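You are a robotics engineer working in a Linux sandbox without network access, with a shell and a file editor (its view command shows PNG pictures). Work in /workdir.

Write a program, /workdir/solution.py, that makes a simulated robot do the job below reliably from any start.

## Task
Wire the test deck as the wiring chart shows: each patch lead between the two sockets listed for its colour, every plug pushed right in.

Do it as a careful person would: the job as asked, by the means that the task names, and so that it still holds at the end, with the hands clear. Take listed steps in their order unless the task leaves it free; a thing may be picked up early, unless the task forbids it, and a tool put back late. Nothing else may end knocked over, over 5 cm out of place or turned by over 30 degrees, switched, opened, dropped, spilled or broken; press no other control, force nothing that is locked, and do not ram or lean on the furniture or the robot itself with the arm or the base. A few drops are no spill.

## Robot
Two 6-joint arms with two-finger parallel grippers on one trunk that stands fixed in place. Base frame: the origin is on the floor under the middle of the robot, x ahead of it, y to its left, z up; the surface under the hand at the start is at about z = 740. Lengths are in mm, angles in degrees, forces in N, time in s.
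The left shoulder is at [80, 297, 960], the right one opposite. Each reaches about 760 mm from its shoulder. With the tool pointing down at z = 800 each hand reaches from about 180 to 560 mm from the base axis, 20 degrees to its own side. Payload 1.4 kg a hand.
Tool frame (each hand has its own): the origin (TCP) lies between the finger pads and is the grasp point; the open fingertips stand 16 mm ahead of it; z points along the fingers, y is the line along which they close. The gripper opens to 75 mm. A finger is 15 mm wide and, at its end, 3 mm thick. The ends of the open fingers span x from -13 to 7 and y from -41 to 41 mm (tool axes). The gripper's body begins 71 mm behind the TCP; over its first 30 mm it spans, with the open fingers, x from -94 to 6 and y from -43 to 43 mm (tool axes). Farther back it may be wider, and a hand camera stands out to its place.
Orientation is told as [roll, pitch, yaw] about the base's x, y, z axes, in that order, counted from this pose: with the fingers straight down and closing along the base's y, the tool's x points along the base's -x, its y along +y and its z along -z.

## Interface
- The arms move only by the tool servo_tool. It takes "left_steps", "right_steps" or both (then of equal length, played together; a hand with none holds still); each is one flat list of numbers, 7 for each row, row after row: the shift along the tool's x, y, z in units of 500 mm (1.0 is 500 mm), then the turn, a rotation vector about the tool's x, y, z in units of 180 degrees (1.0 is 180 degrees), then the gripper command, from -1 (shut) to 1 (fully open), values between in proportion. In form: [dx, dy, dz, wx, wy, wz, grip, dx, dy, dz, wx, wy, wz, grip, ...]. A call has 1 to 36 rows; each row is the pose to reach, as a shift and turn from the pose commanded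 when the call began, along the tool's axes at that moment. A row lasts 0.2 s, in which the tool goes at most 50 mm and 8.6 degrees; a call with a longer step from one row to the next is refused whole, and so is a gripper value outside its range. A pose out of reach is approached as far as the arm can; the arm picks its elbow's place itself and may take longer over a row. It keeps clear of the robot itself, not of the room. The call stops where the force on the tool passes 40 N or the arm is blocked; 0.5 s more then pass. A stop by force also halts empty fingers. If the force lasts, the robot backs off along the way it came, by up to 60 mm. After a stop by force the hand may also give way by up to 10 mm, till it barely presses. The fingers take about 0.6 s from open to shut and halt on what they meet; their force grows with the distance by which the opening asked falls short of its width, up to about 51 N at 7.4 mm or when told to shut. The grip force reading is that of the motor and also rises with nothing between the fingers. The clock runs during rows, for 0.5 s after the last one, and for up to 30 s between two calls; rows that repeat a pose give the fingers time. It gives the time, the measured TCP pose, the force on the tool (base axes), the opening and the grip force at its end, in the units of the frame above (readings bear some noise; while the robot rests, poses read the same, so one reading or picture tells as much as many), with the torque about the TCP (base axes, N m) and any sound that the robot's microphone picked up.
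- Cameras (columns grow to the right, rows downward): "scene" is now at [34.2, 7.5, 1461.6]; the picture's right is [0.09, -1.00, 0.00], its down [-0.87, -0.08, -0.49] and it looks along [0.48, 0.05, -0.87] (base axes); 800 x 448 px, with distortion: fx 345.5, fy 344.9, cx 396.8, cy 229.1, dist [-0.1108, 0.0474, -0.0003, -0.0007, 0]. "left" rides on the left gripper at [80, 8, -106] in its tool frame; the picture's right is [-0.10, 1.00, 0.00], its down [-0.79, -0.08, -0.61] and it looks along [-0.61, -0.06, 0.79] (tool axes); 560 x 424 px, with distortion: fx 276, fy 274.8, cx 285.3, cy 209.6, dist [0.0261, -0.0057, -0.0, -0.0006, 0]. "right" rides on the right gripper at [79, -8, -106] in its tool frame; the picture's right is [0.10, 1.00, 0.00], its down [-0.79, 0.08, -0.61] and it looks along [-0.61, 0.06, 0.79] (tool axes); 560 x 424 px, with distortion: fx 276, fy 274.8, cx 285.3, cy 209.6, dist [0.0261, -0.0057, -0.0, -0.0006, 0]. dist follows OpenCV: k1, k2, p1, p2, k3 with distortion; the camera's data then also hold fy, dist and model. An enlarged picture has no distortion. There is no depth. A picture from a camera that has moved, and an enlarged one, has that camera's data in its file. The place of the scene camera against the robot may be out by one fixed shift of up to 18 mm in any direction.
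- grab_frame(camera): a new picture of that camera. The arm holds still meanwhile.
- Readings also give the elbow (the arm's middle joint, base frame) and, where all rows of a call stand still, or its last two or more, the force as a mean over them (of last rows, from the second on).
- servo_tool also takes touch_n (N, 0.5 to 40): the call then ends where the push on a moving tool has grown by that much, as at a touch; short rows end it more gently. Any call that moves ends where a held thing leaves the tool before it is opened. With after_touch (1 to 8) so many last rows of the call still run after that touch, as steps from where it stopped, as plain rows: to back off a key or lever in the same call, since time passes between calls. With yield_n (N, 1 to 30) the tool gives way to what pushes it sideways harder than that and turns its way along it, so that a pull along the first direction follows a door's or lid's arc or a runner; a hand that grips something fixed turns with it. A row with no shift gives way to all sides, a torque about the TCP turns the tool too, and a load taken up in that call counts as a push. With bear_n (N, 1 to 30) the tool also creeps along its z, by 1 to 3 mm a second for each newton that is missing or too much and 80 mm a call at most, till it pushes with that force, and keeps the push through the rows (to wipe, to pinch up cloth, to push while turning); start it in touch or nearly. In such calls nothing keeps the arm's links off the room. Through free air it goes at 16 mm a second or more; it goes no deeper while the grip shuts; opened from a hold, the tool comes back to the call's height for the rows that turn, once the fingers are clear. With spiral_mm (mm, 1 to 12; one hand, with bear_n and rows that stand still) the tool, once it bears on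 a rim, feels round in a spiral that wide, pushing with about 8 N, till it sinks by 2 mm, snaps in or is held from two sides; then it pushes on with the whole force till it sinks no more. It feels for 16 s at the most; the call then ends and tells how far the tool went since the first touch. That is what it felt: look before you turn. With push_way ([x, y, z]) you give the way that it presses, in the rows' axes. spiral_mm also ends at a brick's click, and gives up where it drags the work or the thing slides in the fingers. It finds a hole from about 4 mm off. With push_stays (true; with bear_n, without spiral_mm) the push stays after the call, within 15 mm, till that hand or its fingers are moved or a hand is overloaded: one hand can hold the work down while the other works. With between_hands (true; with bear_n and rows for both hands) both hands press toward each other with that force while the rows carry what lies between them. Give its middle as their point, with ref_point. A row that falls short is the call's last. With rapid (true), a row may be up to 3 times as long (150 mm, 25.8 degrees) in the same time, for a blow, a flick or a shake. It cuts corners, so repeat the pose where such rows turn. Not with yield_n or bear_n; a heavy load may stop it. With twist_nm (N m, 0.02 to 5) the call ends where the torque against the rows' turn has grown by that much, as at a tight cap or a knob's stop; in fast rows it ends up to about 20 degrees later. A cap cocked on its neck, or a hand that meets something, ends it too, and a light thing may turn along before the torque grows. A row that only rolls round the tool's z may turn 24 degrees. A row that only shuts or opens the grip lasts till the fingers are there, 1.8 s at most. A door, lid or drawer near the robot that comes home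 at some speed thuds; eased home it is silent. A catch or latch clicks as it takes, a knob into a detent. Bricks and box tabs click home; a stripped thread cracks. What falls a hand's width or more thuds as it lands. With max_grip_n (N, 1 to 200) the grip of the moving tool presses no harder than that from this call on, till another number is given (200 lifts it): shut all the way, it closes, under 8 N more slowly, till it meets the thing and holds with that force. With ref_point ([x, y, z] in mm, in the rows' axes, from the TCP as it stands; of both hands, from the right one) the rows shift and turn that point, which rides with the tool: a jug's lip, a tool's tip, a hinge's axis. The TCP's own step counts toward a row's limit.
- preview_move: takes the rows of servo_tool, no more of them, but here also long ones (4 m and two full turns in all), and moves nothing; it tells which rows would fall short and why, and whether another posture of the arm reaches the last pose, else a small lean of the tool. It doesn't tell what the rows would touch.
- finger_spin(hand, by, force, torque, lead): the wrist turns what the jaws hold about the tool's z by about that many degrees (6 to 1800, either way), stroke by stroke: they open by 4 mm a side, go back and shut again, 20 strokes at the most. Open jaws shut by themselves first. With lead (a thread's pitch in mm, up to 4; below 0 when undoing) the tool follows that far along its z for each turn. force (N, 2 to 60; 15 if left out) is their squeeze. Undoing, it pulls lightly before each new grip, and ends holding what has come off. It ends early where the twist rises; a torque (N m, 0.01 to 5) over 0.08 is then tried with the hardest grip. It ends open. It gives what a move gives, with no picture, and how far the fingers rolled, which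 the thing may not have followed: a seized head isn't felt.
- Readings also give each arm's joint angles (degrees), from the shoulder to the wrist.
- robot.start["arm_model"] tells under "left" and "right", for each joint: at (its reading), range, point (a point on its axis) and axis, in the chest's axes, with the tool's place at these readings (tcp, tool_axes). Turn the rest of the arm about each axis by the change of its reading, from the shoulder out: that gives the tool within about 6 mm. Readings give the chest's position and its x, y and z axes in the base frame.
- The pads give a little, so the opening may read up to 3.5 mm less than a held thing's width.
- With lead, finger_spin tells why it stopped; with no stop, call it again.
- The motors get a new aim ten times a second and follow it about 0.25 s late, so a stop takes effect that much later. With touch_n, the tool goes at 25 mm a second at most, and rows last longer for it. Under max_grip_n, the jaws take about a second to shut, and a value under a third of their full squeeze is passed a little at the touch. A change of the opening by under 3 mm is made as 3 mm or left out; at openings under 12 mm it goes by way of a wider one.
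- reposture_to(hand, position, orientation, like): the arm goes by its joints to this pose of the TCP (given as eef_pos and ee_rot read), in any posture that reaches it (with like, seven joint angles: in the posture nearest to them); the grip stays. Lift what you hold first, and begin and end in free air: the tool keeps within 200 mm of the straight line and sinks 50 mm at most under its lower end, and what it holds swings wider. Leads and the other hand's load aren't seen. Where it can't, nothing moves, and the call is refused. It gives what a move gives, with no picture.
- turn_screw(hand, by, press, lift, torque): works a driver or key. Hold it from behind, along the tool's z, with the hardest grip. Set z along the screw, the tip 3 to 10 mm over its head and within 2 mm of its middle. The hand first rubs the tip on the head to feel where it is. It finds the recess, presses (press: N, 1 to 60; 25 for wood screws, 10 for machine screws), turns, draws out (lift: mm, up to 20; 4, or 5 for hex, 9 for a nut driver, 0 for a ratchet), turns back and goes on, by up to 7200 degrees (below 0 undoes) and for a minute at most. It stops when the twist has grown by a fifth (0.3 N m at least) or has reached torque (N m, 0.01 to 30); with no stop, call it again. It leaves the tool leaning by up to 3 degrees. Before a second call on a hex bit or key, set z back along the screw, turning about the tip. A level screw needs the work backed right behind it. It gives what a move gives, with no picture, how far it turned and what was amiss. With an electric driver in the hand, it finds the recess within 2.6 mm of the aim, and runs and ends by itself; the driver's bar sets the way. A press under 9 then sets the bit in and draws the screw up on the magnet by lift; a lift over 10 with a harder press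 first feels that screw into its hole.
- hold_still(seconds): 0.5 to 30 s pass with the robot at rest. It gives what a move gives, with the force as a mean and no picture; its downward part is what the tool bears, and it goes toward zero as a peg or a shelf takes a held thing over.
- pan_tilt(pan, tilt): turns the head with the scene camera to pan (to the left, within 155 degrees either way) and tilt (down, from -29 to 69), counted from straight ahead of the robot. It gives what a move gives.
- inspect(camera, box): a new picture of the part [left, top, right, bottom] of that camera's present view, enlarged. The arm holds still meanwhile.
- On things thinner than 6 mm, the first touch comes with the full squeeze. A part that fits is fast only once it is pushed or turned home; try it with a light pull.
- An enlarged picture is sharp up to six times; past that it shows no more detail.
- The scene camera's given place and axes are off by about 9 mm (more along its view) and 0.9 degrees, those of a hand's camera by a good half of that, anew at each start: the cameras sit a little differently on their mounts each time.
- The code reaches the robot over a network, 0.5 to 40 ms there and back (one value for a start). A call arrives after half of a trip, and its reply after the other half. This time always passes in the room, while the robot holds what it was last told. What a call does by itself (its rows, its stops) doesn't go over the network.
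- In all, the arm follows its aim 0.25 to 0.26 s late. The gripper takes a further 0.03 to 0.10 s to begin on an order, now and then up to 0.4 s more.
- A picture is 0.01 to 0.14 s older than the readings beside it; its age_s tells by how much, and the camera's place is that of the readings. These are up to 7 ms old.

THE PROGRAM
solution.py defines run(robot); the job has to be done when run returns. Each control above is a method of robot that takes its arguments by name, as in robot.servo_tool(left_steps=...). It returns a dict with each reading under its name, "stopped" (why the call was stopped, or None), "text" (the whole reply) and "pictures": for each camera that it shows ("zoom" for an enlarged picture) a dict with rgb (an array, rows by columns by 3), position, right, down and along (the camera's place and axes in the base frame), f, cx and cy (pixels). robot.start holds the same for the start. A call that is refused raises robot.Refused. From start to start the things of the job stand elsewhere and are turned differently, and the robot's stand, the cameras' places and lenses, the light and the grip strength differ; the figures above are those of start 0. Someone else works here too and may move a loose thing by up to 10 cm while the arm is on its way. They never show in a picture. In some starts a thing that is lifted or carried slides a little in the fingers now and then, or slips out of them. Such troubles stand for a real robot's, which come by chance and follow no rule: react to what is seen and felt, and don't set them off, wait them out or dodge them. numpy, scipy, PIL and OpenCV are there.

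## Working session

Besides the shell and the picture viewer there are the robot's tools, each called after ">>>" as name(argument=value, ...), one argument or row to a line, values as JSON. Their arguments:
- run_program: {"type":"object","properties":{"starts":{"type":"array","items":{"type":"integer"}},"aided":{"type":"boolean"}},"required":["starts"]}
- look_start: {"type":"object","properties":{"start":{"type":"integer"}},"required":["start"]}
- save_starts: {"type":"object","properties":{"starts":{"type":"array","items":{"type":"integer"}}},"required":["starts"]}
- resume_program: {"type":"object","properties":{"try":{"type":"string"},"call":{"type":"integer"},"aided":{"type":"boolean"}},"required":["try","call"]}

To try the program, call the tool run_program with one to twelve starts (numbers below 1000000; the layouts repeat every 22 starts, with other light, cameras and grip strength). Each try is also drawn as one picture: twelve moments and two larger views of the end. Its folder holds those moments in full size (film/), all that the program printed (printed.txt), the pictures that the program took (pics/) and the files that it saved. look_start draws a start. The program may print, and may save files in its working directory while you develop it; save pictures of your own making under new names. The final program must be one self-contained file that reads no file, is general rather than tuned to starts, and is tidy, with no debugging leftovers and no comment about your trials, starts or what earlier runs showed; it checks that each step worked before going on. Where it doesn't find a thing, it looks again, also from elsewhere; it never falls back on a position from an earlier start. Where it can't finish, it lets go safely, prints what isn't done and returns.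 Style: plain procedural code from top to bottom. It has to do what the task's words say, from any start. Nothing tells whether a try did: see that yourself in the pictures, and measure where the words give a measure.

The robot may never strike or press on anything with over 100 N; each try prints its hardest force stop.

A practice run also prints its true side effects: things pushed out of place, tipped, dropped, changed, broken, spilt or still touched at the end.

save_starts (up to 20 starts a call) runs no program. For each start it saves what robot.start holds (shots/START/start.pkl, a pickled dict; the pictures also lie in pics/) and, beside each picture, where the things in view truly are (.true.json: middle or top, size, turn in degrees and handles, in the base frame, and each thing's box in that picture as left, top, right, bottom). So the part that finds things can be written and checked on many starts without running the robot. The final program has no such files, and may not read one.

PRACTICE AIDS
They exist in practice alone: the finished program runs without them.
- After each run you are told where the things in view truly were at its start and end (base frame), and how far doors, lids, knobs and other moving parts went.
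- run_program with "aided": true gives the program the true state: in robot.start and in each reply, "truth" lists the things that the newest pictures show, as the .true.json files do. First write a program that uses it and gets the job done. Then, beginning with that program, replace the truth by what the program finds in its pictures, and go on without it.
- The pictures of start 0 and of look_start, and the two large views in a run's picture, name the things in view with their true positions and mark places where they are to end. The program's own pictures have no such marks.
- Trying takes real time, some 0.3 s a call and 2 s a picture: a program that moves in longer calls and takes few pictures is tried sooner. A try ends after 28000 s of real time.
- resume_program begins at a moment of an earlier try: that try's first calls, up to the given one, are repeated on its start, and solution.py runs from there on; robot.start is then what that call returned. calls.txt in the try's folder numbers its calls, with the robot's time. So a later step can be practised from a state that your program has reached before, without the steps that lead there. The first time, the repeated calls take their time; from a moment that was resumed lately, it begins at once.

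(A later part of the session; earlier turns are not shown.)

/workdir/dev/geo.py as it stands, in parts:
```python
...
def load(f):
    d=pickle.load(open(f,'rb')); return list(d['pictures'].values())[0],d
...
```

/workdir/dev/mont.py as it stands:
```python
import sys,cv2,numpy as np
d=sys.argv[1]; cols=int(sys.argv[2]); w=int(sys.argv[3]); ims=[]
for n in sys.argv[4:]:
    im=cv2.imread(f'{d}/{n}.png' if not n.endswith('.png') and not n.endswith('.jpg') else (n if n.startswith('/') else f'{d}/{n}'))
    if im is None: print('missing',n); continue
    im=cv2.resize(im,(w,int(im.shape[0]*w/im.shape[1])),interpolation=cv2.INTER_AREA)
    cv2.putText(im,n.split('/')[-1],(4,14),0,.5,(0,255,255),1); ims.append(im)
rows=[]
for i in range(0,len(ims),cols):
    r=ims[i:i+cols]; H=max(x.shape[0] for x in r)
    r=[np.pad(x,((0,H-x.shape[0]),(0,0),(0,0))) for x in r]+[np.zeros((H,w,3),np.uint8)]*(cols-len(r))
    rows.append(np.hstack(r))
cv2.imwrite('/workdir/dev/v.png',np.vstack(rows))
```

View /workdir/dev/v.png

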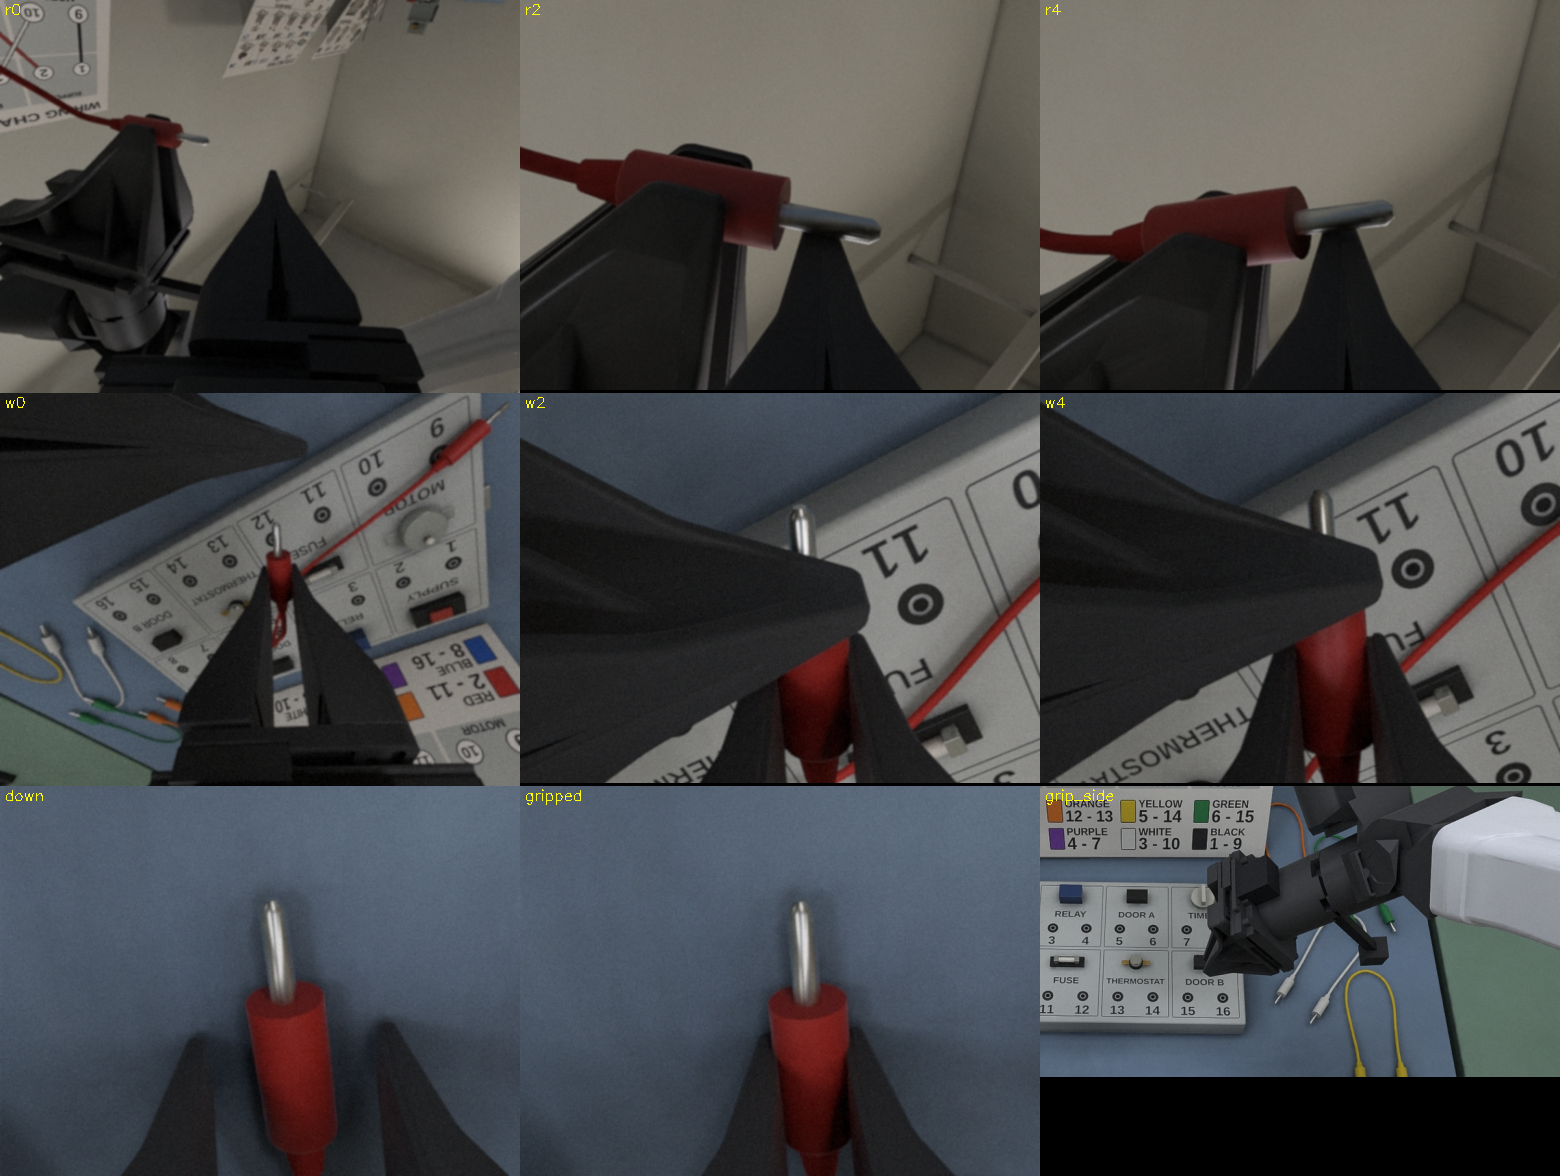

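```bash
cd /workdir; python3 dev/mont.py runs 3 520 010_start4/w6 010_start4/v0 010_start4/v1 010_start4/v2 011_start4/w0 010_start4/r4; python3 -c "
import pickle,numpy as np
np.set_printoptions(precision=1,suppress=True)
for n in ['009_start4/w0','009_start4/w2','009_start4/w4','009_start4/w5','009_start4/w6','010_start4/w6','010_start4/v0']:
    d=pickle.load(open('runs/'+n+'.pkl','rb')); s=d['state']
    print(n,s['left_eef_pos'],s['left_ee_rot'],s['right_eef_pos'],s['right_ee_rot'],[(t['centre'],t.get('yaw'),t.get('tilt')) for t in d['truth'] if t['name']=='red banana plug'])
"; cat runs/009_start4/printed.txt | cut -c1-230
```

```text
009_start4/w0 [352.7, 87.0, 875.2] [-0.4, 0.1, -20.2] [295.7, 116.6, 887.8] [-9.1, -89.6, 64.0] [([371.0, 235.0, 778.0], 26.0, 87), ([352.0, 97.0, 865.0], -113.0, 90)]
009_start4/w2 [314.7, 105.0, 888.3] [0.1, 0.2, -20.1] [295.6, 116.8, 888.4] [21.8, -89.7, 33.0] [([362.0, 231.0, 778.0], -165.0, 90), ([314.0, 116.0, 878.0], -112.0, 90)]
009_start4/w4 [318.0, 106.1, 909.8] [1.0, 0.5, -20.0] [299.5, 118.5, 899.1] [165.2, -87.8, -111.4] [([366.0, 233.0, 778.0], -162.0, 90), ([319.0, 117.0, 894.0], -112.0, 69)]
009_start4/w5 [319.0, 99.0, 938.0] [-1.4, -1.1, -20.0] [299.6, 118.4, 895.6] [161.7, -88.7, -107.9] [([367.0, 234.0, 779.0], 145.0, 81), ([321.0, 108.0, 919.0], -106.0, 43)]
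009_start4/w6 [349.5, 89.8, 934.0] [-1.1, -1.0, -19.8] [299.4, 118.0, 895.1] [160.6, -88.9, -106.8] [([368.0, 233.0, 779.0], 141.0, 83), ([349.0, 97.0, 916.0], -106.0, 44)]
010_start4/w6 [345.6, 94.9, 912.4] [0.1, 0.0, -20.0] [295.2, 120.2, 885.7] [0.8, -68.0, 54.7] [([368.0, 232.0, 778.0], -152.0, 90), ([346.0, 103.0, 895.0], -106.0, 45)]
010_start4/v0 [367.6, 132.6, 838.4] [0.1, -44.9, -20.2] [301.3, -119.7, 896.0] [1.0, -49.7, 68.1] [([368.0, 231.0, 778.0], -139.0, 90), ([380.0, 135.0, 815.0], -102.0, 3)]
move left [351.7  91.2 972. ] n 7 real 3.26 t=44.5 left [353.3, 93.8, 977.9] [0.4, -1.8, -19.3] F [-2.2, 1.3, -1.6] op 10.9 gf 56.4 j [33.8, 27.9, 0.0, 70.0, 80.6, 90.8, 14.4] None []
move left [351.7  91.2 872. ] n 4 real 2.26 t=45.9 left [353.6, 86.6, 876.8] [-0.2, -0.3, -20.0] F [-0.7, 1.0, 0.6] op 10.9 gf 56.4 j [34.2, 32.2, 0.0, 86.8, 60.8, 89.9, 14.2] None []
move right [261.   66.5 886. ] n 8 real 2.31 t=48.0 right [266.3, 52.2, 895.0] [-14.9, -85.3, 74.0] F [1.0, -0.2, 1.9] op 0.0 gf 39.6 j [60.2, 22.2, 0.0, 159.6, -87.2, 91.2, -1.1] None []
move right [295.4 115.7 886. ] n 3 real 1.20 t=49.1 right [295.5, 115.7, 887.7] [-9.7, -89.5, 64.6] F [-0.5, -1.3, 1.3] op 0.0 gf 39.2 j [63.4, 34.8, 0.0, 143.3, -87.5, 98.5, 0.0] None []
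move right [295.4 115.7 886. ] n 1 real 0.76 t=49.8 right [295.3, 115.9, 887.8] [-9.0, -89.5, 64.0] F [-0.5, -2.1, 1.8] op 0.0 gf 39.9 j [63.5, 34.8, 0.0, 143.2, -87.5, 98.5, 0.0] None []
move right [295.4 115.7 886. ] n 1 real 0.60 t=50.5 right [295.7, 116.6, 887.8] [-9.2, -89.6, 64.2] F [-0.5, -0.7, 1.1] op 0.0 gf 39.6 j [63.4, 34.9, 0.0, 143.0, -87.5, 98.4, 0.0] None []
grip -1 t=51.5 left [352.7, 87.0, 875.2] [-0.4, 0.1, -20.2] F [0.2, -0.3, 1.0] op 11.5 gf 7.7 j [34.2, 32.4, 0.0, 86.8, 60.8, 89.6, 14.0] None []
   truth w0 [([371.0, 235.0, 778.0], 26.0, 87), ([352.0, 97.0, 865.0], -113.0, 90)]
move left [317.9 103.5 872. ] n 2 real 1.37 t=52.4 left [318.8, 104.3, 867.0] [0.0, 1.3, -20.4] F [1.6, -1.8, -0.2] op 11.5 gf 8.3 j [35.0, 26.2, 0.0, 98.7, 56.4, 89.7, 14.6] None []
move left [317.9 103.5 872. ] n 1 real 1.34 t=53.1 left [316.4, 104.0, 870.8] [0.2, 0.3, -20.0] F [1.2, -0.9, 0.8] op 11.5 gf 8.3 j [35.4, 24.7, 0.0, 99.7, 55.9, 90.1, 15.3] None []
   truth w1 [([361.0, 231.0, 778.0], -165.0, 90), ([316.0, 115.0, 860.0], -112.0, 90)]
move left [317.9 103.5 892. ] n 4 real 2.18 t=54.6 left [314.7, 105.0, 888.3] [0.1, 0.2, -20.1] F [0.1, 0.8, -1.3] op 11.5 gf 7.9 j [35.4, 22.9, 0.0, 98.0, 59.2, 90.1, 15.3] None []
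 t=54.6 right [295.6, 116.8, 888.4] [21.8, -89.7, 33.0] F [1.2, 0.0, 1.3] op 0.0 gf 39.7 j [63.5, 34.9, 0.0, 143.0, -87.6, 98.7, 0.2] None []
   truth w2 [([362.0, 231.0, 778.0], -165.0, 90), ([314.0, 116.0, 878.0], -112.0, 90)]
move left [317.9 103.5 904. ] n 3 real 2.15 t=56.0 left [317.3, 105.9, 900.5] [0.9, 0.2, -20.2] F [1.0, -0.3, -3.3] op 11.5 gf 8.2 j [35.4, 22.8, 0.0, 95.4, 62.3, 90.8, 15.2] None []
 t=56.0 right [298.3, 118.3, 897.9] [165.0, -88.1, -110.8] F [0.2, -0.9, 2.8] op 0.0 gf 39.5 j [63.5, 34.9, 0.0, 142.7, -89.5, 99.3, 0.2] None []
   truth w3 [([364.0, 232.0, 778.0], -164.0, 90), ([317.0, 117.0, 889.0], -113.0, 85)]
move left [317.9 103.5 916. ] n 3 real 2.00 t=57.2 left [318.0, 106.1, 909.8] [1.0, 0.5, -20.0] F [-0.5, 1.0, -5.0] op 11.5 gf 8.9 j [35.3, 22.6, 0.0, 93.5, 64.6, 90.8, 15.3] None []
 t=57.2 right [299.5, 118.5, 899.1] [165.2, -87.8, -111.4] F [0.4, -1.4, 3.0] op 0.0 gf 39.4 j [63.5, 34.9, 0.0, 142.5, -89.6, 99.7, 0.2] None []
   truth w4 [([366.0, 233.0, 778.0], -162.0, 90), ([319.0, 117.0, 894.0], -112.0, 69)]
move left [317.9 103.5 928. ] n 4 real 2.59 t=58.6 left [319.0, 99.0, 938.0] [-1.4, -1.1, -20.0] F [-0.2, 0.8, -1.6] op 11.5 gf 9.2 j [35.2, 20.7, 0.0, 89.4, 68.5, 88.9, 15.2] None []
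 t=58.6 right [299.6, 118.4, 895.6] [161.7, -88.7, -107.9] F [-0.4, -1.1, 1.1] op 0.0 gf 39.3 j [63.5, 34.9, 0.0, 142.4, -88.6, 99.7, 0.2] None []
   truth w5 [([367.0, 234.0, 779.0], 145.0, 81), ([321.0, 108.0, 919.0], -106.0, 43)]
grip -1 t=59.5 left [319.4, 98.4, 939.5] [-1.6, -1.4, -20.0] F [1.2, -0.3, -0.3] op 10.9 gf 55.7 j [35.2, 20.4, 0.0, 89.4, 68.4, 88.8, 15.2] None []
move left [351.7  91.2 928. ] n 2 real 1.28 t=60.5 left [349.5, 89.8, 934.0] [-1.1, -1.0, -19.8] F [-1.5, 0.9, -0.5] op 10.9 gf 56.1 j [33.9, 27.8, 0.0, 80.1, 70.8, 89.2, 14.1] None []
   truth w6 [([368.0, 233.0, 779.0], 141.0, 83), ([349.0, 97.0, 916.0], -106.0, 44)]
```

View /workdir/dev/v.png

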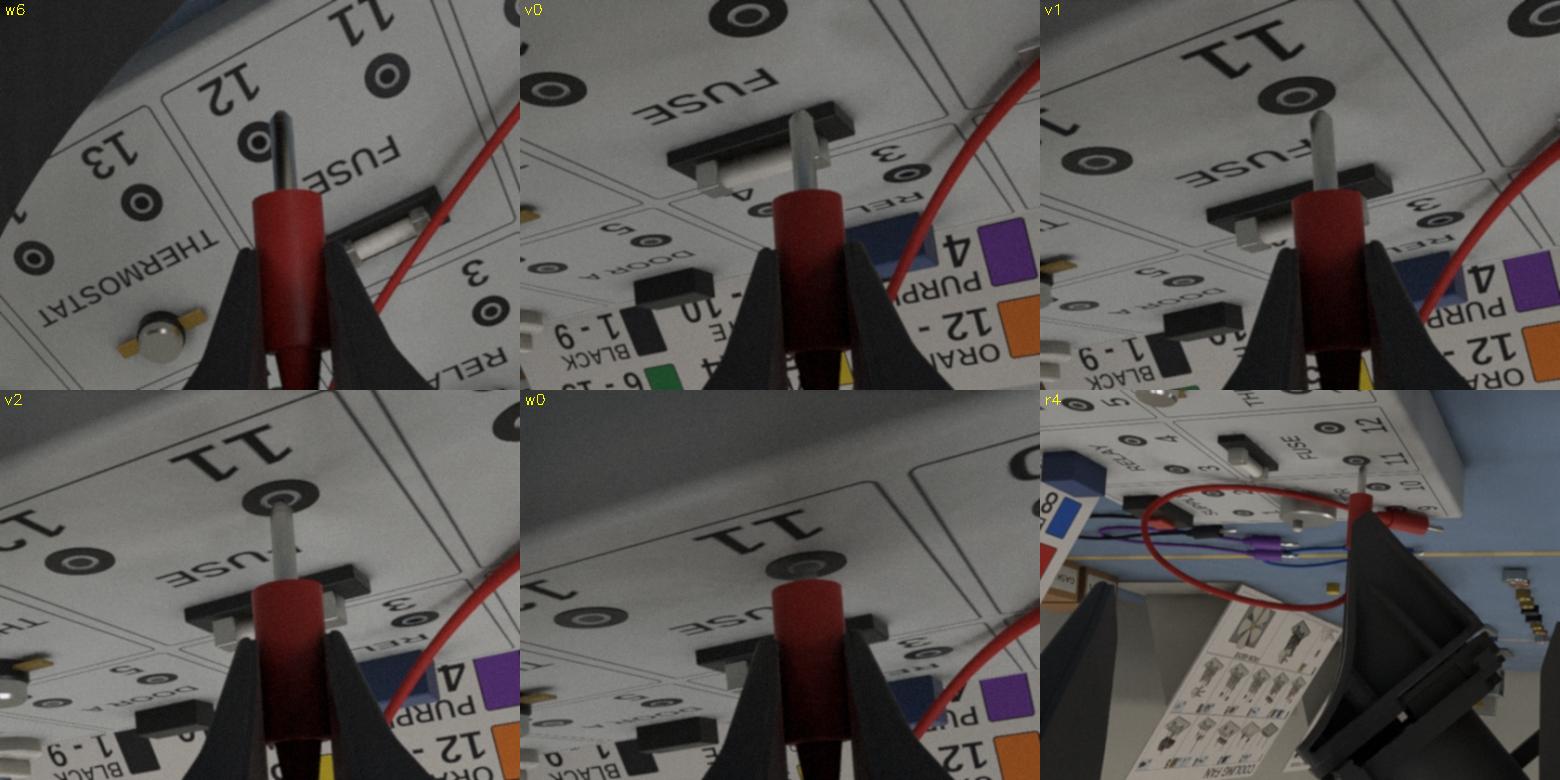

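```bash
cd /workdir; cat > dev/p_base.py <<'EOF'
import numpy as np
import cv2
from scipy.optimize import least_squares, linear_sum_assignment
from scipy.spatial.transform import Rotation

TABLE_Z, DECK_Z, PLUG_RADIUS = 740.0, 772.0, 6.0
SOCKETS = np.array([[50.0 if n < 8 else -50.0, (3.5 - n % 8) * 44, 0] for n in range(16)])
DECK_FRONT, DECK_REAR, DECK_HALF = -87.0, 124.0, 180.0
UP = np.array([0.0, 0.0, 1.0])


def turn(axis, degrees):
    return Rotation.from_euler(axis, degrees, degrees=True).as_matrix()


def unit(v):
    return v / np.linalg.norm(v)


def as_view(picture):
    axes = np.column_stack([picture["right"], picture["down"], picture["along"]])
    return {"rgb": picture["rgb"], "at": np.array(picture["position"], float), "axes": axes,
            "f": picture["f"], "centre": np.array([picture["cx"], picture["cy"]])}


def project(view, points):
    d = (points - view["at"]) @ view["axes"]
    return view["centre"] + view["f"] * d[..., :2] / np.maximum(d[..., 2:], 1.0)


def ray(view, pixels):
    xy = (np.asarray(pixels, float) - view["centre"]) / view["f"]
    return np.concatenate([xy, np.ones_like(xy[..., :1])], -1) @ view["axes"].T


def onto_level(view, pixels, z):
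    d = ray(view, pixels)
    return view["at"] + d * (z - view["at"][2]) / d[..., 2:]


def level_grid(x_range, y_range, z, step=1.0):
    x, y = np.meshgrid(np.arange(x_range[1], x_range[0], -step), np.arange(y_range[1], y_range[0], -step), indexing="ij")
    return np.dstack([x, y, np.full_like(x, z)])


def sample(views, grid):
    picture = np.zeros(grid.shape[:2] + (3,), np.float32)
    best = np.zeros(grid.shape[:2], np.float32)
    for view in views:
        u, v = np.moveaxis(project(view, grid).astype(np.float32), -1, 0)
        height, width = view["rgb"].shape[:2]
        inside = np.minimum(np.minimum(u, width - 1 - u), np.minimum(v, height - 1 - v))
        better = inside > best
        picture[better] = cv2.remap(view["rgb"], u, v, cv2.INTER_LINEAR)[better]
        best[better] = inside[better]
    return picture, best > 0
EOF
cat > dev/t2.py <<'EOF'
exec(open('dev/p_base.py').read())
import pickle
np.set_printoptions(precision=2,suppress=True,linewidth=200)
for s in (22,23,24,25):
    o=pickle.load(open(f'runs/012_start{s}/survey.pkl','rb'))
    V=[as_view(c) for k,c in o.items() if 'tile' in k]
    g=level_grid((170,820),(-560,660),746); im,ok=sample(V,g)
    tab=np.median(im[ok],0); print(s,'table',tab,'deck',np.median(im[400:480,560:700].reshape(-1,3),0)/tab)
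    seen={}
    for k,c in o.items():
        for t in c['truth']:
            if 'plug' in t['name']: seen[t['name'].split()[0]]=t
    L=np.log(im+8)-np.log(tab+8)
    d=np.linalg.norm(L,axis=2); d=cv2.blur(d,(9,9))
    for n,t in sorted(seen.items()):
        i,j=int(820-t['centre'][0]),int(660-t['centre'][1])
        w=d[i-16:i+17,j-16:j+17]; a,b=np.unravel_index(w.argmax(),w.shape); i+=a-16;j+=b-16
        c=im[i-3:i+4,j-3:j+4].reshape(-1,3); print('  ',n,(a-16,b-16),np.median(c,0),np.median(c,0)/tab)
    names=set(t['name'] for c in o.values() for t in c['truth']); 
print(names)
EOF
python3 dev/t2.py
```

```text
22 table [120. 134. 132.] deck [1.69 1.46 1.36]
   blue (np.int64(16), np.int64(-3)) [36. 50. 81.] [0.3  0.37 0.61]
   purple (np.int64(16), np.int64(-7)) [70. 50. 85.] [0.58 0.37 0.64]
   red (np.int64(13), np.int64(1)) [121.  41.  38.] [1.01 0.31 0.29]
   white (np.int64(1), np.int64(2)) [233. 222. 201.] [1.94 1.66 1.52]
   yellow (np.int64(-14), np.int64(5)) [226. 190.  47.] [1.88 1.42 0.36]
23 table [ 92. 102. 100.] deck [1.7  1.49 1.38]
   blue (np.int64(-14), np.int64(6)) [33. 46. 67.] [0.36 0.45 0.67]
   purple (np.int64(-14), np.int64(9)) [48. 43. 60.] [0.52 0.42 0.6 ]
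   red (np.int64(-16), np.int64(6)) [93. 34. 30.] [1.01 0.33 0.3 ]
   white (np.int64(-10), np.int64(6)) [191. 181. 165.] [2.08 1.77 1.65]
   yellow (np.int64(-8), np.int64(7)) [168. 142.  33.] [1.83 1.39 0.33]
24 table [89. 95. 92.] deck [1.74 1.55 1.41]
   blue (np.int64(16), np.int64(11)) [32. 44. 68.] [0.36 0.46 0.74]
   purple (np.int64(16), np.int64(11)) [43. 31. 51.] [0.48 0.33 0.55]
   red (np.int64(14), np.int64(8)) [103.  34.  27.] [1.16 0.36 0.29]
   white (np.int64(9), np.int64(3)) [180. 167. 148.] [2.02 1.76 1.61]
   yellow (np.int64(15), np.int64(1)) [174. 143.  32.] [1.96 1.51 0.35]
25 table [102. 113. 108.] deck [1.69 1.48 1.38]
   blue (np.int64(12), np.int64(15)) [21. 38. 64.] [0.21 0.34 0.59]
   purple (np.int64(16), np.int64(16)) [39. 36. 48.] [0.38 0.32 0.44]
   red (np.int64(11), np.int64(11)) [86. 38. 35.] [0.84 0.34 0.32]
   white (np.int64(9), np.int64(-1)) [203. 194. 172.] [1.99 1.72 1.59]
   yellow (np.int64(-3), np.int64(-6)) [195. 165.  43.] [1.91 1.46 0.4 ]
{'purple banana plug', 'white banana plug', 'yellow banana plug', 'blue patch lead', 'red banana plug', 'red patch lead', 'white patch lead', 'black patch lead', 'purple patch lead', 'yellow patch lead', 'blue banana plug'}
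```

```bash
cd /workdir; cat > dev/p_deck.py <<'EOF'


def grey(picture):
    return np.log(picture.astype(np.float32).mean(2) + 12)


def peaks(score, count, apart):
    score, found = score.copy(), []
    for _ in range(count):
        _, value, _, (col, row) = cv2.minMaxLoc(score)
        found.append((row, col, value))
        cv2.circle(score, (col, row), apart, -1e6, -1)
    return found


def find_deck(views):
    """The deck's origin and axes from its two rows of dark, round sockets, or None."""
    grid = level_grid((220, 720), (-400, 450), DECK_Z)
    picture, _ = sample(views, grid)
    radius = np.hypot(*np.mgrid[-10:11, -10:11])
    pattern = np.clip(radius - 6, 0, 1) + 0.5 * np.exp(-(radius - 2.7) ** 2)
    score = cv2.matchTemplate(np.pad(grey(picture), 10, mode="edge"), pattern.astype(np.float32), cv2.TM_CCOEFF_NORMED)
    spots = np.array([grid[row, col] for row, col, _ in peaks(score, 40, 15)])
    best = None
    for first in spots:
        for second in spots:
            span = first - second
            sockets_apart = round(np.linalg.norm(span) / 44)
            if not 3 <= sockets_apart <= 7 or span[1] < 1.2 * abs(span[0]):
                continue
            axes = turn("z", np.degrees(np.arctan2(-span[0], span[1]))) * np.linalg.norm(span) / (44 * sockets_apart)
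            for n in (0, 8):
                model = first + (SOCKETS - SOCKETS[n]) @ axes.T
                gaps = np.linalg.norm(model[:, None] - spots, axis=2)
                hits = gaps.min(1) < 5
                if best is None or hits.sum() > best[0].sum():
                    best = hits, spots[gaps.argmin(1)]
    if best is None or best[0].sum() < 13:
        return None
    hits, seen = best
    fit = least_squares(lambda p: (SOCKETS[hits] @ turn("z", p[2]).T * p[3] + [p[0], p[1], DECK_Z] - seen[hits]).ravel(),
                        [*seen[hits].mean(0)[:2], 0, 1])
    return np.array([*fit.x[:2], DECK_Z]), turn("z", fit.x[2]), fit.x[3]
EOF
cat > dev/t3.py <<'EOF'
exec(open('dev/p_base.py').read()+open('dev/p_deck.py').read())
import pickle,time
np.set_printoptions(precision=2,suppress=True,linewidth=200)
for s in (22,23,24,25):
    o=pickle.load(open(f'runs/012_start{s}/survey.pkl','rb'))
    V=[as_view(c) for k,c in o.items() if 'tile' in k]
    t=time.time(); d=find_deck(V); print(s,d[0],np.degrees(np.arctan2(d[1][1,0],d[1][0,0])),d[2],time.time()-t)
    g=level_grid((170,820),(-560,660),746); im,ok=sample(V,g)
    loc=(g-d[0])@d[1]
    m=(loc[...,0]<-110)&(loc[...,0]>-150)&(abs(loc[...,1])<200)
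    tab=np.median(im[m],0); print(' table',tab)
    dk=np.median(im[(abs(loc[...,0])<60)&(abs(loc[...,1])<150)],0); print(' deck',dk,dk/tab)
    L=np.log(im+6)-np.log(tab+6)
    f=np.dstack([L[...,0]-L[...,1],L[...,2]-L[...,1],L.mean(2)])
    if s in(22,24):
        cv2.imwrite(f'dev/m{s}.png',np.clip(im*(np.array([95,120,145])/tab),0,255)[:,:,::-1])
    sd=cv2.blur(f*f,(7,7))-cv2.blur(f,(7,7))**2; mean=cv2.blur(f,(7,7))
    dist=np.linalg.norm(mean,axis=2)
    body=cv2.erode((np.linalg.norm(f,axis=2)>.45).astype('u1'),np.ones((7,7)))
    n,l,st,ce=cv2.connectedComponentsWithStats(body)
    for i in range(1,n):
        if 40<st[i,4]<330 and 15<max(st[i,2:4])<40:
            P=g[int(ce[i][1]),int(ce[i][0])]
            if abs(((P-d[0])@d[1])[1])>190: print('    ',P[:2],st[i,4],np.median(f[l==i],0),f[l==i].std(0))
EOF
python3 dev/t3.py
```

```text
22 [419.   119.25 772.  ] 1.3097084939817967 1.0139651503623905 0.2841212749481201
 table [128. 141. 150.]
 deck [201. 195. 177.] [1.57 1.38 1.18]
     [ 592. -288.] 273 [-0.66 -0.63 -0.6 ] [0.08 0.08 0.14]
     [ 586. -236.] 236 [-0.66 -0.63 -0.57] [0.05 0.05 0.12]
     [ 515. -105.] 233 [ 0.68 -0.97 -0.25] [0.02 0.08 0.14]
     [ 516. -158.] 208 [ 0.68 -0.96 -0.24] [0.02 0.06 0.1 ]
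     [ 351. -233.] 212 [ 0.25 -1.36 -0.09] [0.01 0.09 0.09]
     [ 335. -285.] 198 [ 0.26 -1.36 -0.09] [0.   0.06 0.05]
23 [442.5    9.31 772.  ] -0.8199204127441155 1.0091348326963847 0.22653484344482422
 table [ 99. 111. 119.]
 deck [157. 152. 139.] [1.59 1.37 1.17]
     [ 819. -337.] 55 [ 0.02 -0.02 -0.52] [0.02 0.01 0.03]
     [ 693. -259.] 44 [ 0.66 -0.72 -0.72] [0.1  0.18 0.13]
     [ 642. -231.] 50 [ 0.67 -0.77 -0.77] [0.21 0.31 0.13]
     [596. 391.] 91 [ 0.47  0.5  -0.8 ] [0.18 0.17 0.17]
     [577. 594.] 167 [ 0.31 -1.12 -0.15] [0.02 0.13 0.3 ]
     [562. 293.] 197 [ 0.14 -0.14 -1.11] [0.04 0.04 0.21]
     [491. 646.] 318 [ 0.18 -0.25 -0.56] [0.02 0.02 0.13]
     [ 459. -352.] 226 [ 0.28 -1.43 -0.13] [0.01 0.1  0.1 ]
     [455. 338.] 242 [ 0.61  0.6  -0.33] [0.13 0.13 0.17]
     [ 447. -403.] 227 [ 0.27 -1.44 -0.13] [0.01 0.11 0.12]
     [423. 289.] 286 [ 1.11 -0.2  -0.67] [0.21 0.06 0.22]
     [396. 244.] 270 [ 1.11 -0.19 -0.64] [0.2  0.06 0.21]
     [361. 632.] 174 [ 0.32 -0.66 -0.72] [0.15 0.13 0.66]
     [358. 572.] 235 [ 0.62 -0.59 -0.25] [0.1  0.11 0.52]
     [319. 366.] 248 [-0.3   0.44 -0.53] [0.09 0.09 0.21]
24 [360.69  62.63 772.  ] 0.5949922873453732 0.9951875036887959 0.20709943771362305
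 table [ 91.  97. 102.]
 deck [153. 145. 128.] [1.68 1.49 1.25]
     [620. 290.] 65 [ 0.02 -0.05 -1.14] [0.05 0.05 0.5 ]
     [ 578. -310.] 174 [-0.69 -0.66 -0.55] [0.05 0.03 0.13]
     [500. 339.] 308 [ 0.1  -0.1  -1.11] [0.04 0.05 0.29]
     [ 493. -200.] 171 [ 0.71 -1.01 -0.21] [0.02 0.06 0.11]
     [479. 640.] 137 [ 0.29 -1.14 -0.03] [0.02 0.15 0.32]
     [468. 299.] 299 [ 0.1  -0.1  -1.07] [0.04 0.04 0.28]
     [419. 565.] 78 [ 0.17 -0.27 -0.65] [0.01 0.02 0.09]
     [ 381. -253.] 191 [ 0.25 -1.44 -0.04] [0.01 0.07 0.05]
     [ 378. -304.] 208 [ 0.25 -1.43 -0.04] [0.01 0.09 0.07]
     [314. 438.] 193 [-0.34  0.44 -0.51] [0.07 0.07 0.18]
     [265. 614.] 221 [ 0.62 -0.62 -0.23] [0.11 0.09 0.51]
     [238. 313.] 203 [ 1.14 -0.23 -0.58] [0.12 0.05 0.21]
     [220. 361.] 218 [ 1.13 -0.23 -0.62] [0.15 0.05 0.2 ]
25 [417.56  60.38 772.  ] -0.26277276099353375 0.9835562219745269 0.21368694305419922
 table [106. 117. 123.]
 deck [170. 165. 147.] [1.6  1.41 1.2 ]
     [653. 407.] 82 [ 0.11  0.08 -0.75] [0.21 0.24 0.2 ]
     [ 621. -264.] 200 [-0.66 -0.66 -0.58] [0.09 0.06 0.15]
     [ 614. -315.] 215 [-0.67 -0.66 -0.61] [0.08 0.07 0.17]
     [569. 317.] 180 [ 0.14 -0.13 -1.11] [0.04 0.03 0.23]
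     [555. 365.] 183 [ 0.14 -0.14 -1.11] [0.04 0.03 0.15]
     [544. 632.] 150 [ 0.29 -1.11 -0.17] [0.02 0.14 0.32]
     [ 529. -188.] 179 [ 0.71 -0.98 -0.24] [0.02 0.07 0.09]
     [ 429. -306.] 230 [ 0.26 -1.31 -0.09] [0.01 0.13 0.14]
     [ 415. -257.] 208 [ 0.26 -1.31 -0.06] [0.01 0.13 0.12]
     [396. 444.] 141 [-0.36  0.46 -0.46] [0.06 0.03 0.14]
     [330. 608.] 240 [ 0.62 -0.61 -0.39] [0.1  0.1  0.47]
     [303. 296.] 260 [ 1.07 -0.2  -0.68] [0.19 0.05 0.25][ WARN:0@0.994] global loadsave.cpp:1063 imwrite_ Unsupported depth image for selected encoder is fallbacked to CV_8U.
```

```bash
cd /workdir; cat > dev/t4.py <<'EOF'
exec(open('dev/p_base.py').read()+open('dev/p_deck.py').read())
import pickle,time
np.set_printoptions(precision=2,suppress=True,linewidth=200)
ims=[]
for s in (22,24):
    o=pickle.load(open(f'runs/012_start{s}/survey.pkl','rb'))
    V=[as_view(c) for k,c in o.items() if 'tile' in k]
    O,A,k=find_deck(V)
    lean=20
    up=A@np.array([np.sin(np.radians(lean)),0,np.cos(np.radians(lean))]); base=O+A@[190,0,-32]
    h,y=np.meshgrid(np.arange(200,-50,-.5),np.arange(300,-300,-.5),indexing='ij')
    g=base+h[...,None]*up+y[...,None]*A[:,1]
    im,ok=sample(V,g); ims.append(im)
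x,y=np.meshgrid(np.arange(130,-95,-1/3),np.arange(200,-200,-1/3),indexing='ij')
ims.append(sample(V,O+np.dstack([x,y,0*x])@A.T*k)[0])
cv2.imwrite('dev/v.png',np.vstack(ims)[:,:,::-1].astype('u1'))
EOF
python3 dev/t4.py; python3 - <<'EOF'
import json,glob
for s in (0,1,2,3,4):
    for f in sorted(glob.glob(f'/workdir/shots/{s}/pics/*.true.json')):
        d=json.load(open(f)); T=d if isinstance(d,list) else d.get('things',d)
        print(s,f[-22:],sorted(set(t['name'] for t in T if 'plug' not in t['name'] and 'lead' not in t['name'])))
EOF
```

```text
0 ics/000_left.true.json []
0 cs/000_right.true.json []
0 cs/000_scene.true.json []
1 ics/000_left.true.json []
1 cs/000_right.true.json []
1 cs/000_scene.true.json []
2 ics/000_left.true.json []
2 cs/000_right.true.json []
2 cs/000_scene.true.json []
3 ics/000_left.true.json []
3 cs/000_right.true.json []
3 cs/000_scene.true.json []
4 ics/000_left.true.json []
4 cs/000_right.true.json []
4 cs/000_scene.true.json []
```

View /workdir/dev/v.png

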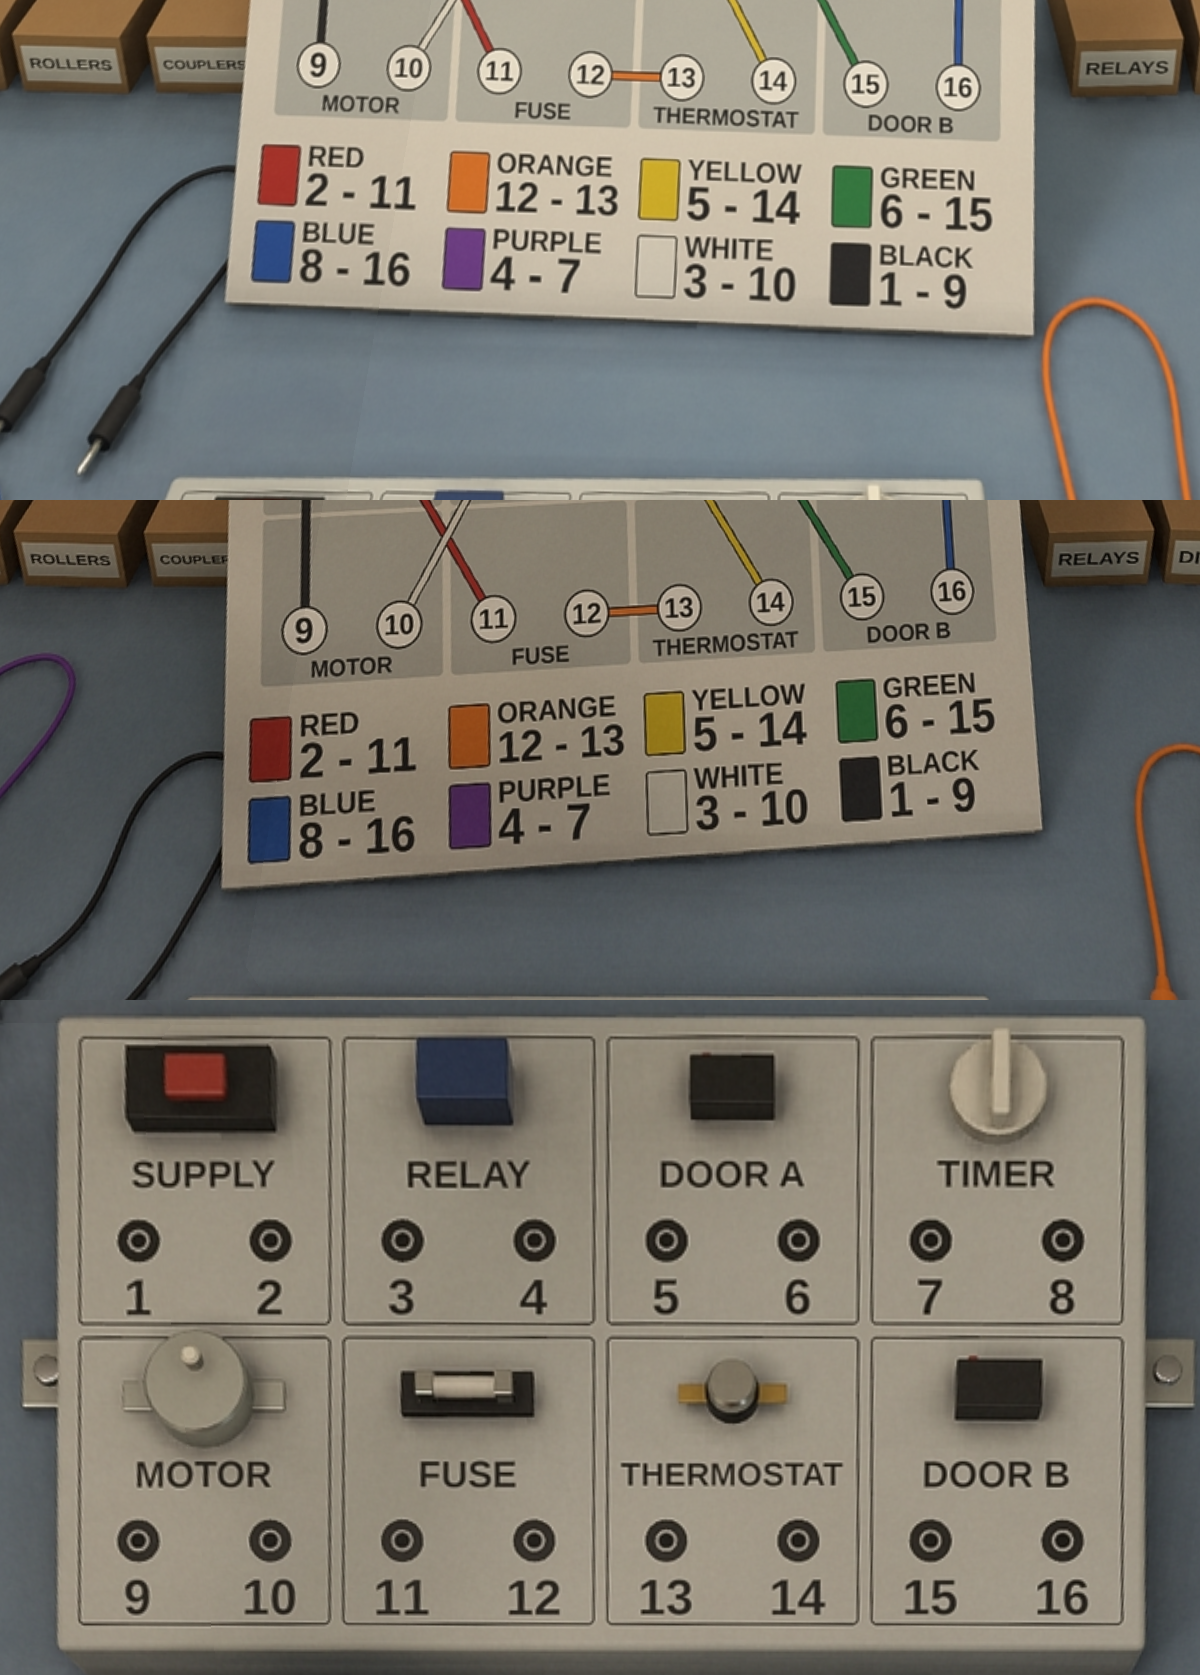

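```bash
cd /workdir; cat > dev/p_chart.py <<'EOF'

HUES = {"red": (0, 14, 0.3), "orange": (25, 11, 0.45), "yellow": (49, 12, 0.4), "green": (138, 35, 0.25),
        "blue": (220, 20, 0.42), "purple": (278, 30, 0.22)}
COLOURS = list(HUES) + ["white", "black"]


def ramp(value, low, high):
    return np.clip((value - low) / (high - low), 0, 1)


def colour_share(rgb, colour, surround):
    """How much each pixel of a white-balanced picture looks like that colour; surround is the ground's brightness."""
    hue, _, top = np.moveaxis(cv2.cvtColor(rgb.astype(np.float32), cv2.COLOR_RGB2HSV), -1, 0)
    strength = (top - rgb.min(2)) / (top + 0.04)
    if colour == "white":
        return ramp(rgb.min(2) / surround, 1.05, 1.35) * ramp(strength, 0.35, 0.2)
    if colour == "black":
        return ramp(top / surround, 0.7, 0.45) * ramp(strength, 0.35, 0.2)
    middle, width, least = HUES[colour]
    return ramp(abs((hue - middle + 180) % 360 - 180), 1.3 * width, 0.7 * width) * ramp(strength, least - 0.06, least + 0.1)


def number_shape(ink):
    """A printed number, cut to its bounds and brought to a standard size, with its width over its height."""
    x, y, width, height = cv2.boundingRect((ink > 0.5).astype(np.uint8))
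    if width < 4 or height < 12:
        return np.zeros(576), 1.0
    shape = cv2.GaussianBlur(cv2.resize(ink[y:y + height, x:x + width], (24, 24), interpolation=cv2.INTER_AREA), (0, 0), 1).ravel()
    return unit(shape - shape.mean() + 1e-6), width / height


def ink_of(picture):
    light = picture.mean(2)
    return ramp(light, np.percentile(light, 80), np.percentile(light, 3)).astype(np.float32)


def find_swatches(picture):
    """The middles of the legend's eight colour fields, upper row first, in a picture of 2 pixels a mm."""
    low = cv2.GaussianBlur(picture.min(2), (0, 0), 0.7)
    paper = cv2.morphologyEx(low, cv2.MORPH_CLOSE, np.ones((61, 61)))
    for level in (0.85, 0.9, 0.8, 0.75, 0.7):
        outlines, _ = cv2.findContours((low < level * paper).astype(np.uint8), cv2.RETR_LIST, cv2.CHAIN_APPROX_SIMPLE)
        found = []
        for outline in outlines:
            middle, sides, _ = cv2.minAreaRect(outline)
            _, _, width, height = cv2.boundingRect(outline)
            boxlike = cv2.contourArea(outline) > 0.85 * sides[0] * sides[1]
            if boxlike and 30 < width < 60 and 50 < height < 85 and all(np.hypot(*np.subtract(middle, m)) > 20 for m in found):
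                found.append(middle)
        if len(found) == 8:
            found = np.array(found)
            slope = np.linalg.svd(found - found.mean(0))[2][0]
            rows = found[np.argsort(found[:, 1] - found[:, 0] * slope[1] / slope[0])].reshape(2, 4, 2)
            return np.vstack([row[np.argsort(row[:, 0])] for row in rows])
    return None


def read_chart(views, origin, axes, print_at):
    """Each colour's two sockets (counted from 0) and the chart's two lower corners, or None."""
    rise, across = np.meshgrid(np.arange(170, -70, -0.5), np.arange(300, -300, -0.5), indexing="ij")
    grid = origin + np.dstack([190 + 0.34 * rise, across, 0.94 * rise - 32]) @ axes.T
    picture, _ = sample(views, grid)
    swatches = find_swatches(picture)
    if swatches is None:
        return None
    cells = np.array([[90 + 288 * (n % 4), 90 + 117 * (n // 4)] for n in range(8)], float)
    square = cv2.findHomography(swatches, cells)[0]
    legend = cv2.warpPerspective(picture, square, (1230, 300))
    legend /= np.median(legend.reshape(-1, 3), 0)
    shades, numbers = [], []
    for x, y in cells.astype(int):
        shades.append(np.median(legend[y - 25:y + 25, x - 15:x + 15].reshape(-1, 3), 0))
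        ink = ink_of(legend[y - 10:y + 54, x + 36:x + 246])
        _, parts, boxes, _ = cv2.connectedComponentsWithStats((ink > 0.5).astype(np.uint8))
        digits = [n for n, box in enumerate(boxes) if n and box[3] > 28]
        dashes = [box for box in boxes[1:] if box[3] < 16 and box[2] > 7 and 18 < box[1] < 45]
        if not dashes:
            return None
        ink *= cv2.dilate(np.isin(parts, digits).astype(np.uint8), np.ones((3, 3)))
        numbers += [number_shape(half) for half in np.hsplit(ink, [dashes[0][0] + dashes[0][2] // 2])]
    printed = [number_shape(ink_of(print_at(socket + [-19, 0, 0], 9, 13))) for socket in SOCKETS]
    likeness = np.array([[a @ b - 0.3 * abs(np.log(p / q)) for b, q in printed] for a, p in numbers])
    rows, sockets = linear_sum_assignment(-likeness)
    fits = np.array([colour_share(np.array([shades]), colour, 0.7)[0] for colour in COLOURS])
    _, fields = linear_sum_assignment(-fits)
    print(likeness[rows, sockets].round(2), (likeness.argmax(1) == sockets).all(), fits[range(8), fields].round(2))  #DBG
    if likeness[rows, sockets].min() < 0.5:
        return None
    ends = cv2.perspectiveTransform(np.array([[[20.0, 280], [1230, 280]]]), np.linalg.inv(square))[0]
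    on_plane = np.array([grid[0, 0] + (grid[0, 1] - grid[0, 0]) * u + (grid[1, 0] - grid[0, 0]) * v for u, v in ends])
    corners = onto_level(views[0], project(views[0], on_plane), TABLE_Z)
    return {colour: tuple(sockets[2 * n:2 * n + 2]) for colour, n in zip(COLOURS, fields)}, corners
EOF
cat > dev/p_plugs.py <<'EOF'


def plug_pattern(heading, step):
    """Weights that answer to a lying plug's body and cord; heading is the way of its pin, in a level_grid picture."""
    reach = int(42 / step)
    x, y = -np.mgrid[-reach:reach + 1, -reach:reach + 1] * step
    c, s = np.cos(np.radians(heading)), np.sin(np.radians(heading))
    along, aside = c * x + s * y, abs(c * y - s * x)

    def zone(start, end, inner, outer):
        mask = ramp(along, start - step, start) * ramp(along, end + step, end) * ramp(aside, inner - step, inner) * ramp(aside, outer + step, outer)
        return mask / mask.sum()

    body = zone(-12.5, 12.5, 0, 5.5) - zone(-12, 12, 8, 11) - 0.4 * zone(15, 20, 3, 6) - 0.4 * zone(-20, -15, 4.5, 7)
    return (body + 0.3 * (zone(-21, -15, 0, 2) - zone(15, 21, 0, 3)) + 0.5 * (zone(-38, -31, 0, 4) - zone(31, 38, 0, 4))).astype(np.float32)


def share_map(views, grid, colour, white):
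    picture, seen = sample(views, grid)
    picture /= white
    small = np.clip(cv2.resize(picture.mean(2), None, fx=0.25, fy=0.25, interpolation=cv2.INTER_AREA) * 120, 1, 255).astype(np.uint8)
    span = int(7 / abs(grid[0, 0, 0] - grid[1, 0, 0])) * 2 + 1
    surround = cv2.resize(cv2.medianBlur(small, span), picture.shape[1::-1]) / 120
    return (colour_share(picture, colour, surround) * seen).astype(np.float32)


def find_plugs(share, grid, count=4):
    """Lying plugs in a colour's share map, the likeliest first, as (score, middle of the body, heading of the pin)."""
    step = grid[0, 0, 0] - grid[1, 0, 0]
    solid = cv2.blur(share, (int(9 / step),) * 2) - 0.9 * cv2.blur(share, (int(31 / step),) * 2)
    reach, play = int(42 / step), int(12 / step)
    padded, found = np.pad(share, reach + play), []
    coarse = {heading: plug_pattern(heading, step) for heading in range(0, 360, 12)}
    for row, col, value in peaks(solid, 3 * count, int(11 / step)):
        if value < 0.15:
            break
        crop = padded[row:row + 2 * (reach + play) + 1, col:col + 2 * (reach + play) + 1]
        rough = max(coarse, key=lambda heading: cv2.matchTemplate(crop, coarse[heading], cv2.TM_CCORR).max())
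        scores = {heading: cv2.matchTemplate(crop, plug_pattern(heading, step), cv2.TM_CCORR) for heading in range(rough - 8, rough + 9, 2)}
        heading = max(scores, key=lambda key: scores[key].max())
        down, right, score = peaks(scores[heading], 1, 1)[0]
        found.append((score, grid[row, col] - step * np.array([down - play, right - play, 0]), heading))
    plugs = []
    for plug in sorted(found, key=lambda plug: -plug[0]):
        if all(np.linalg.norm(plug[1] - other[1]) > 11 for other in plugs):
            plugs.append(plug)
    return plugs[:count]
EOF
cat > dev/t5.py <<'EOF'
exec(''.join(open(f'dev/p_{n}.py').read() for n in('base','deck','chart','plugs')))
import pickle,time
np.set_printoptions(precision=2,suppress=True,linewidth=200)
for s in (22,23,24,25):
    o=pickle.load(open(f'runs/012_start{s}/survey.pkl','rb'))
    V=[as_view(c) for k,c in o.items() if 'tile' in k]
    O,A,k=find_deck(V)
    def print_at(p,a,b): return sample(V,O+(p+level_grid((-a,a),(-b,b),0,1/3))@A.T*k)[0]
    r=read_chart(V,O,A,print_at); print({c:(int(a)+1,int(b)+1) for c,(a,b) in r[0].items()},r[1].ravel())
    white=np.median(print_at(np.zeros(3),70,160).reshape(-1,3),0)
    g=level_grid((170,820),(-560,660),746)
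    t=time.time()
    for c in COLOURS:
        P=find_plugs(share_map(V,g,c,white),g)
        print('  ',c,' | '.join('%.2f %d,%d h%d'%(p[0],p[1][0],p[1][1],p[2]) for p in P))
    print(time.time()-t)
EOF
python3 dev/t5.py
```

```text
[-0.08  0.09  0.27  0.36 -0.2   0.95  0.28  0.32 -0.1   0.97  0.18  0.15  0.17  0.28  0.33 -0.31] False [1. 1. 1. 1. 1. 1. 1. 1.]Traceback (most recent call last):
  File "/workdir/dev/t5.py", line 9, in <module>
    r=read_chart(V,O,A,print_at); print({c:(int(a)+1,int(b)+1) for c,(a,b) in r[0].items()},r[1].ravel())
                                                                              ~^^^
TypeError: 'NoneType' object is not subscriptable
```

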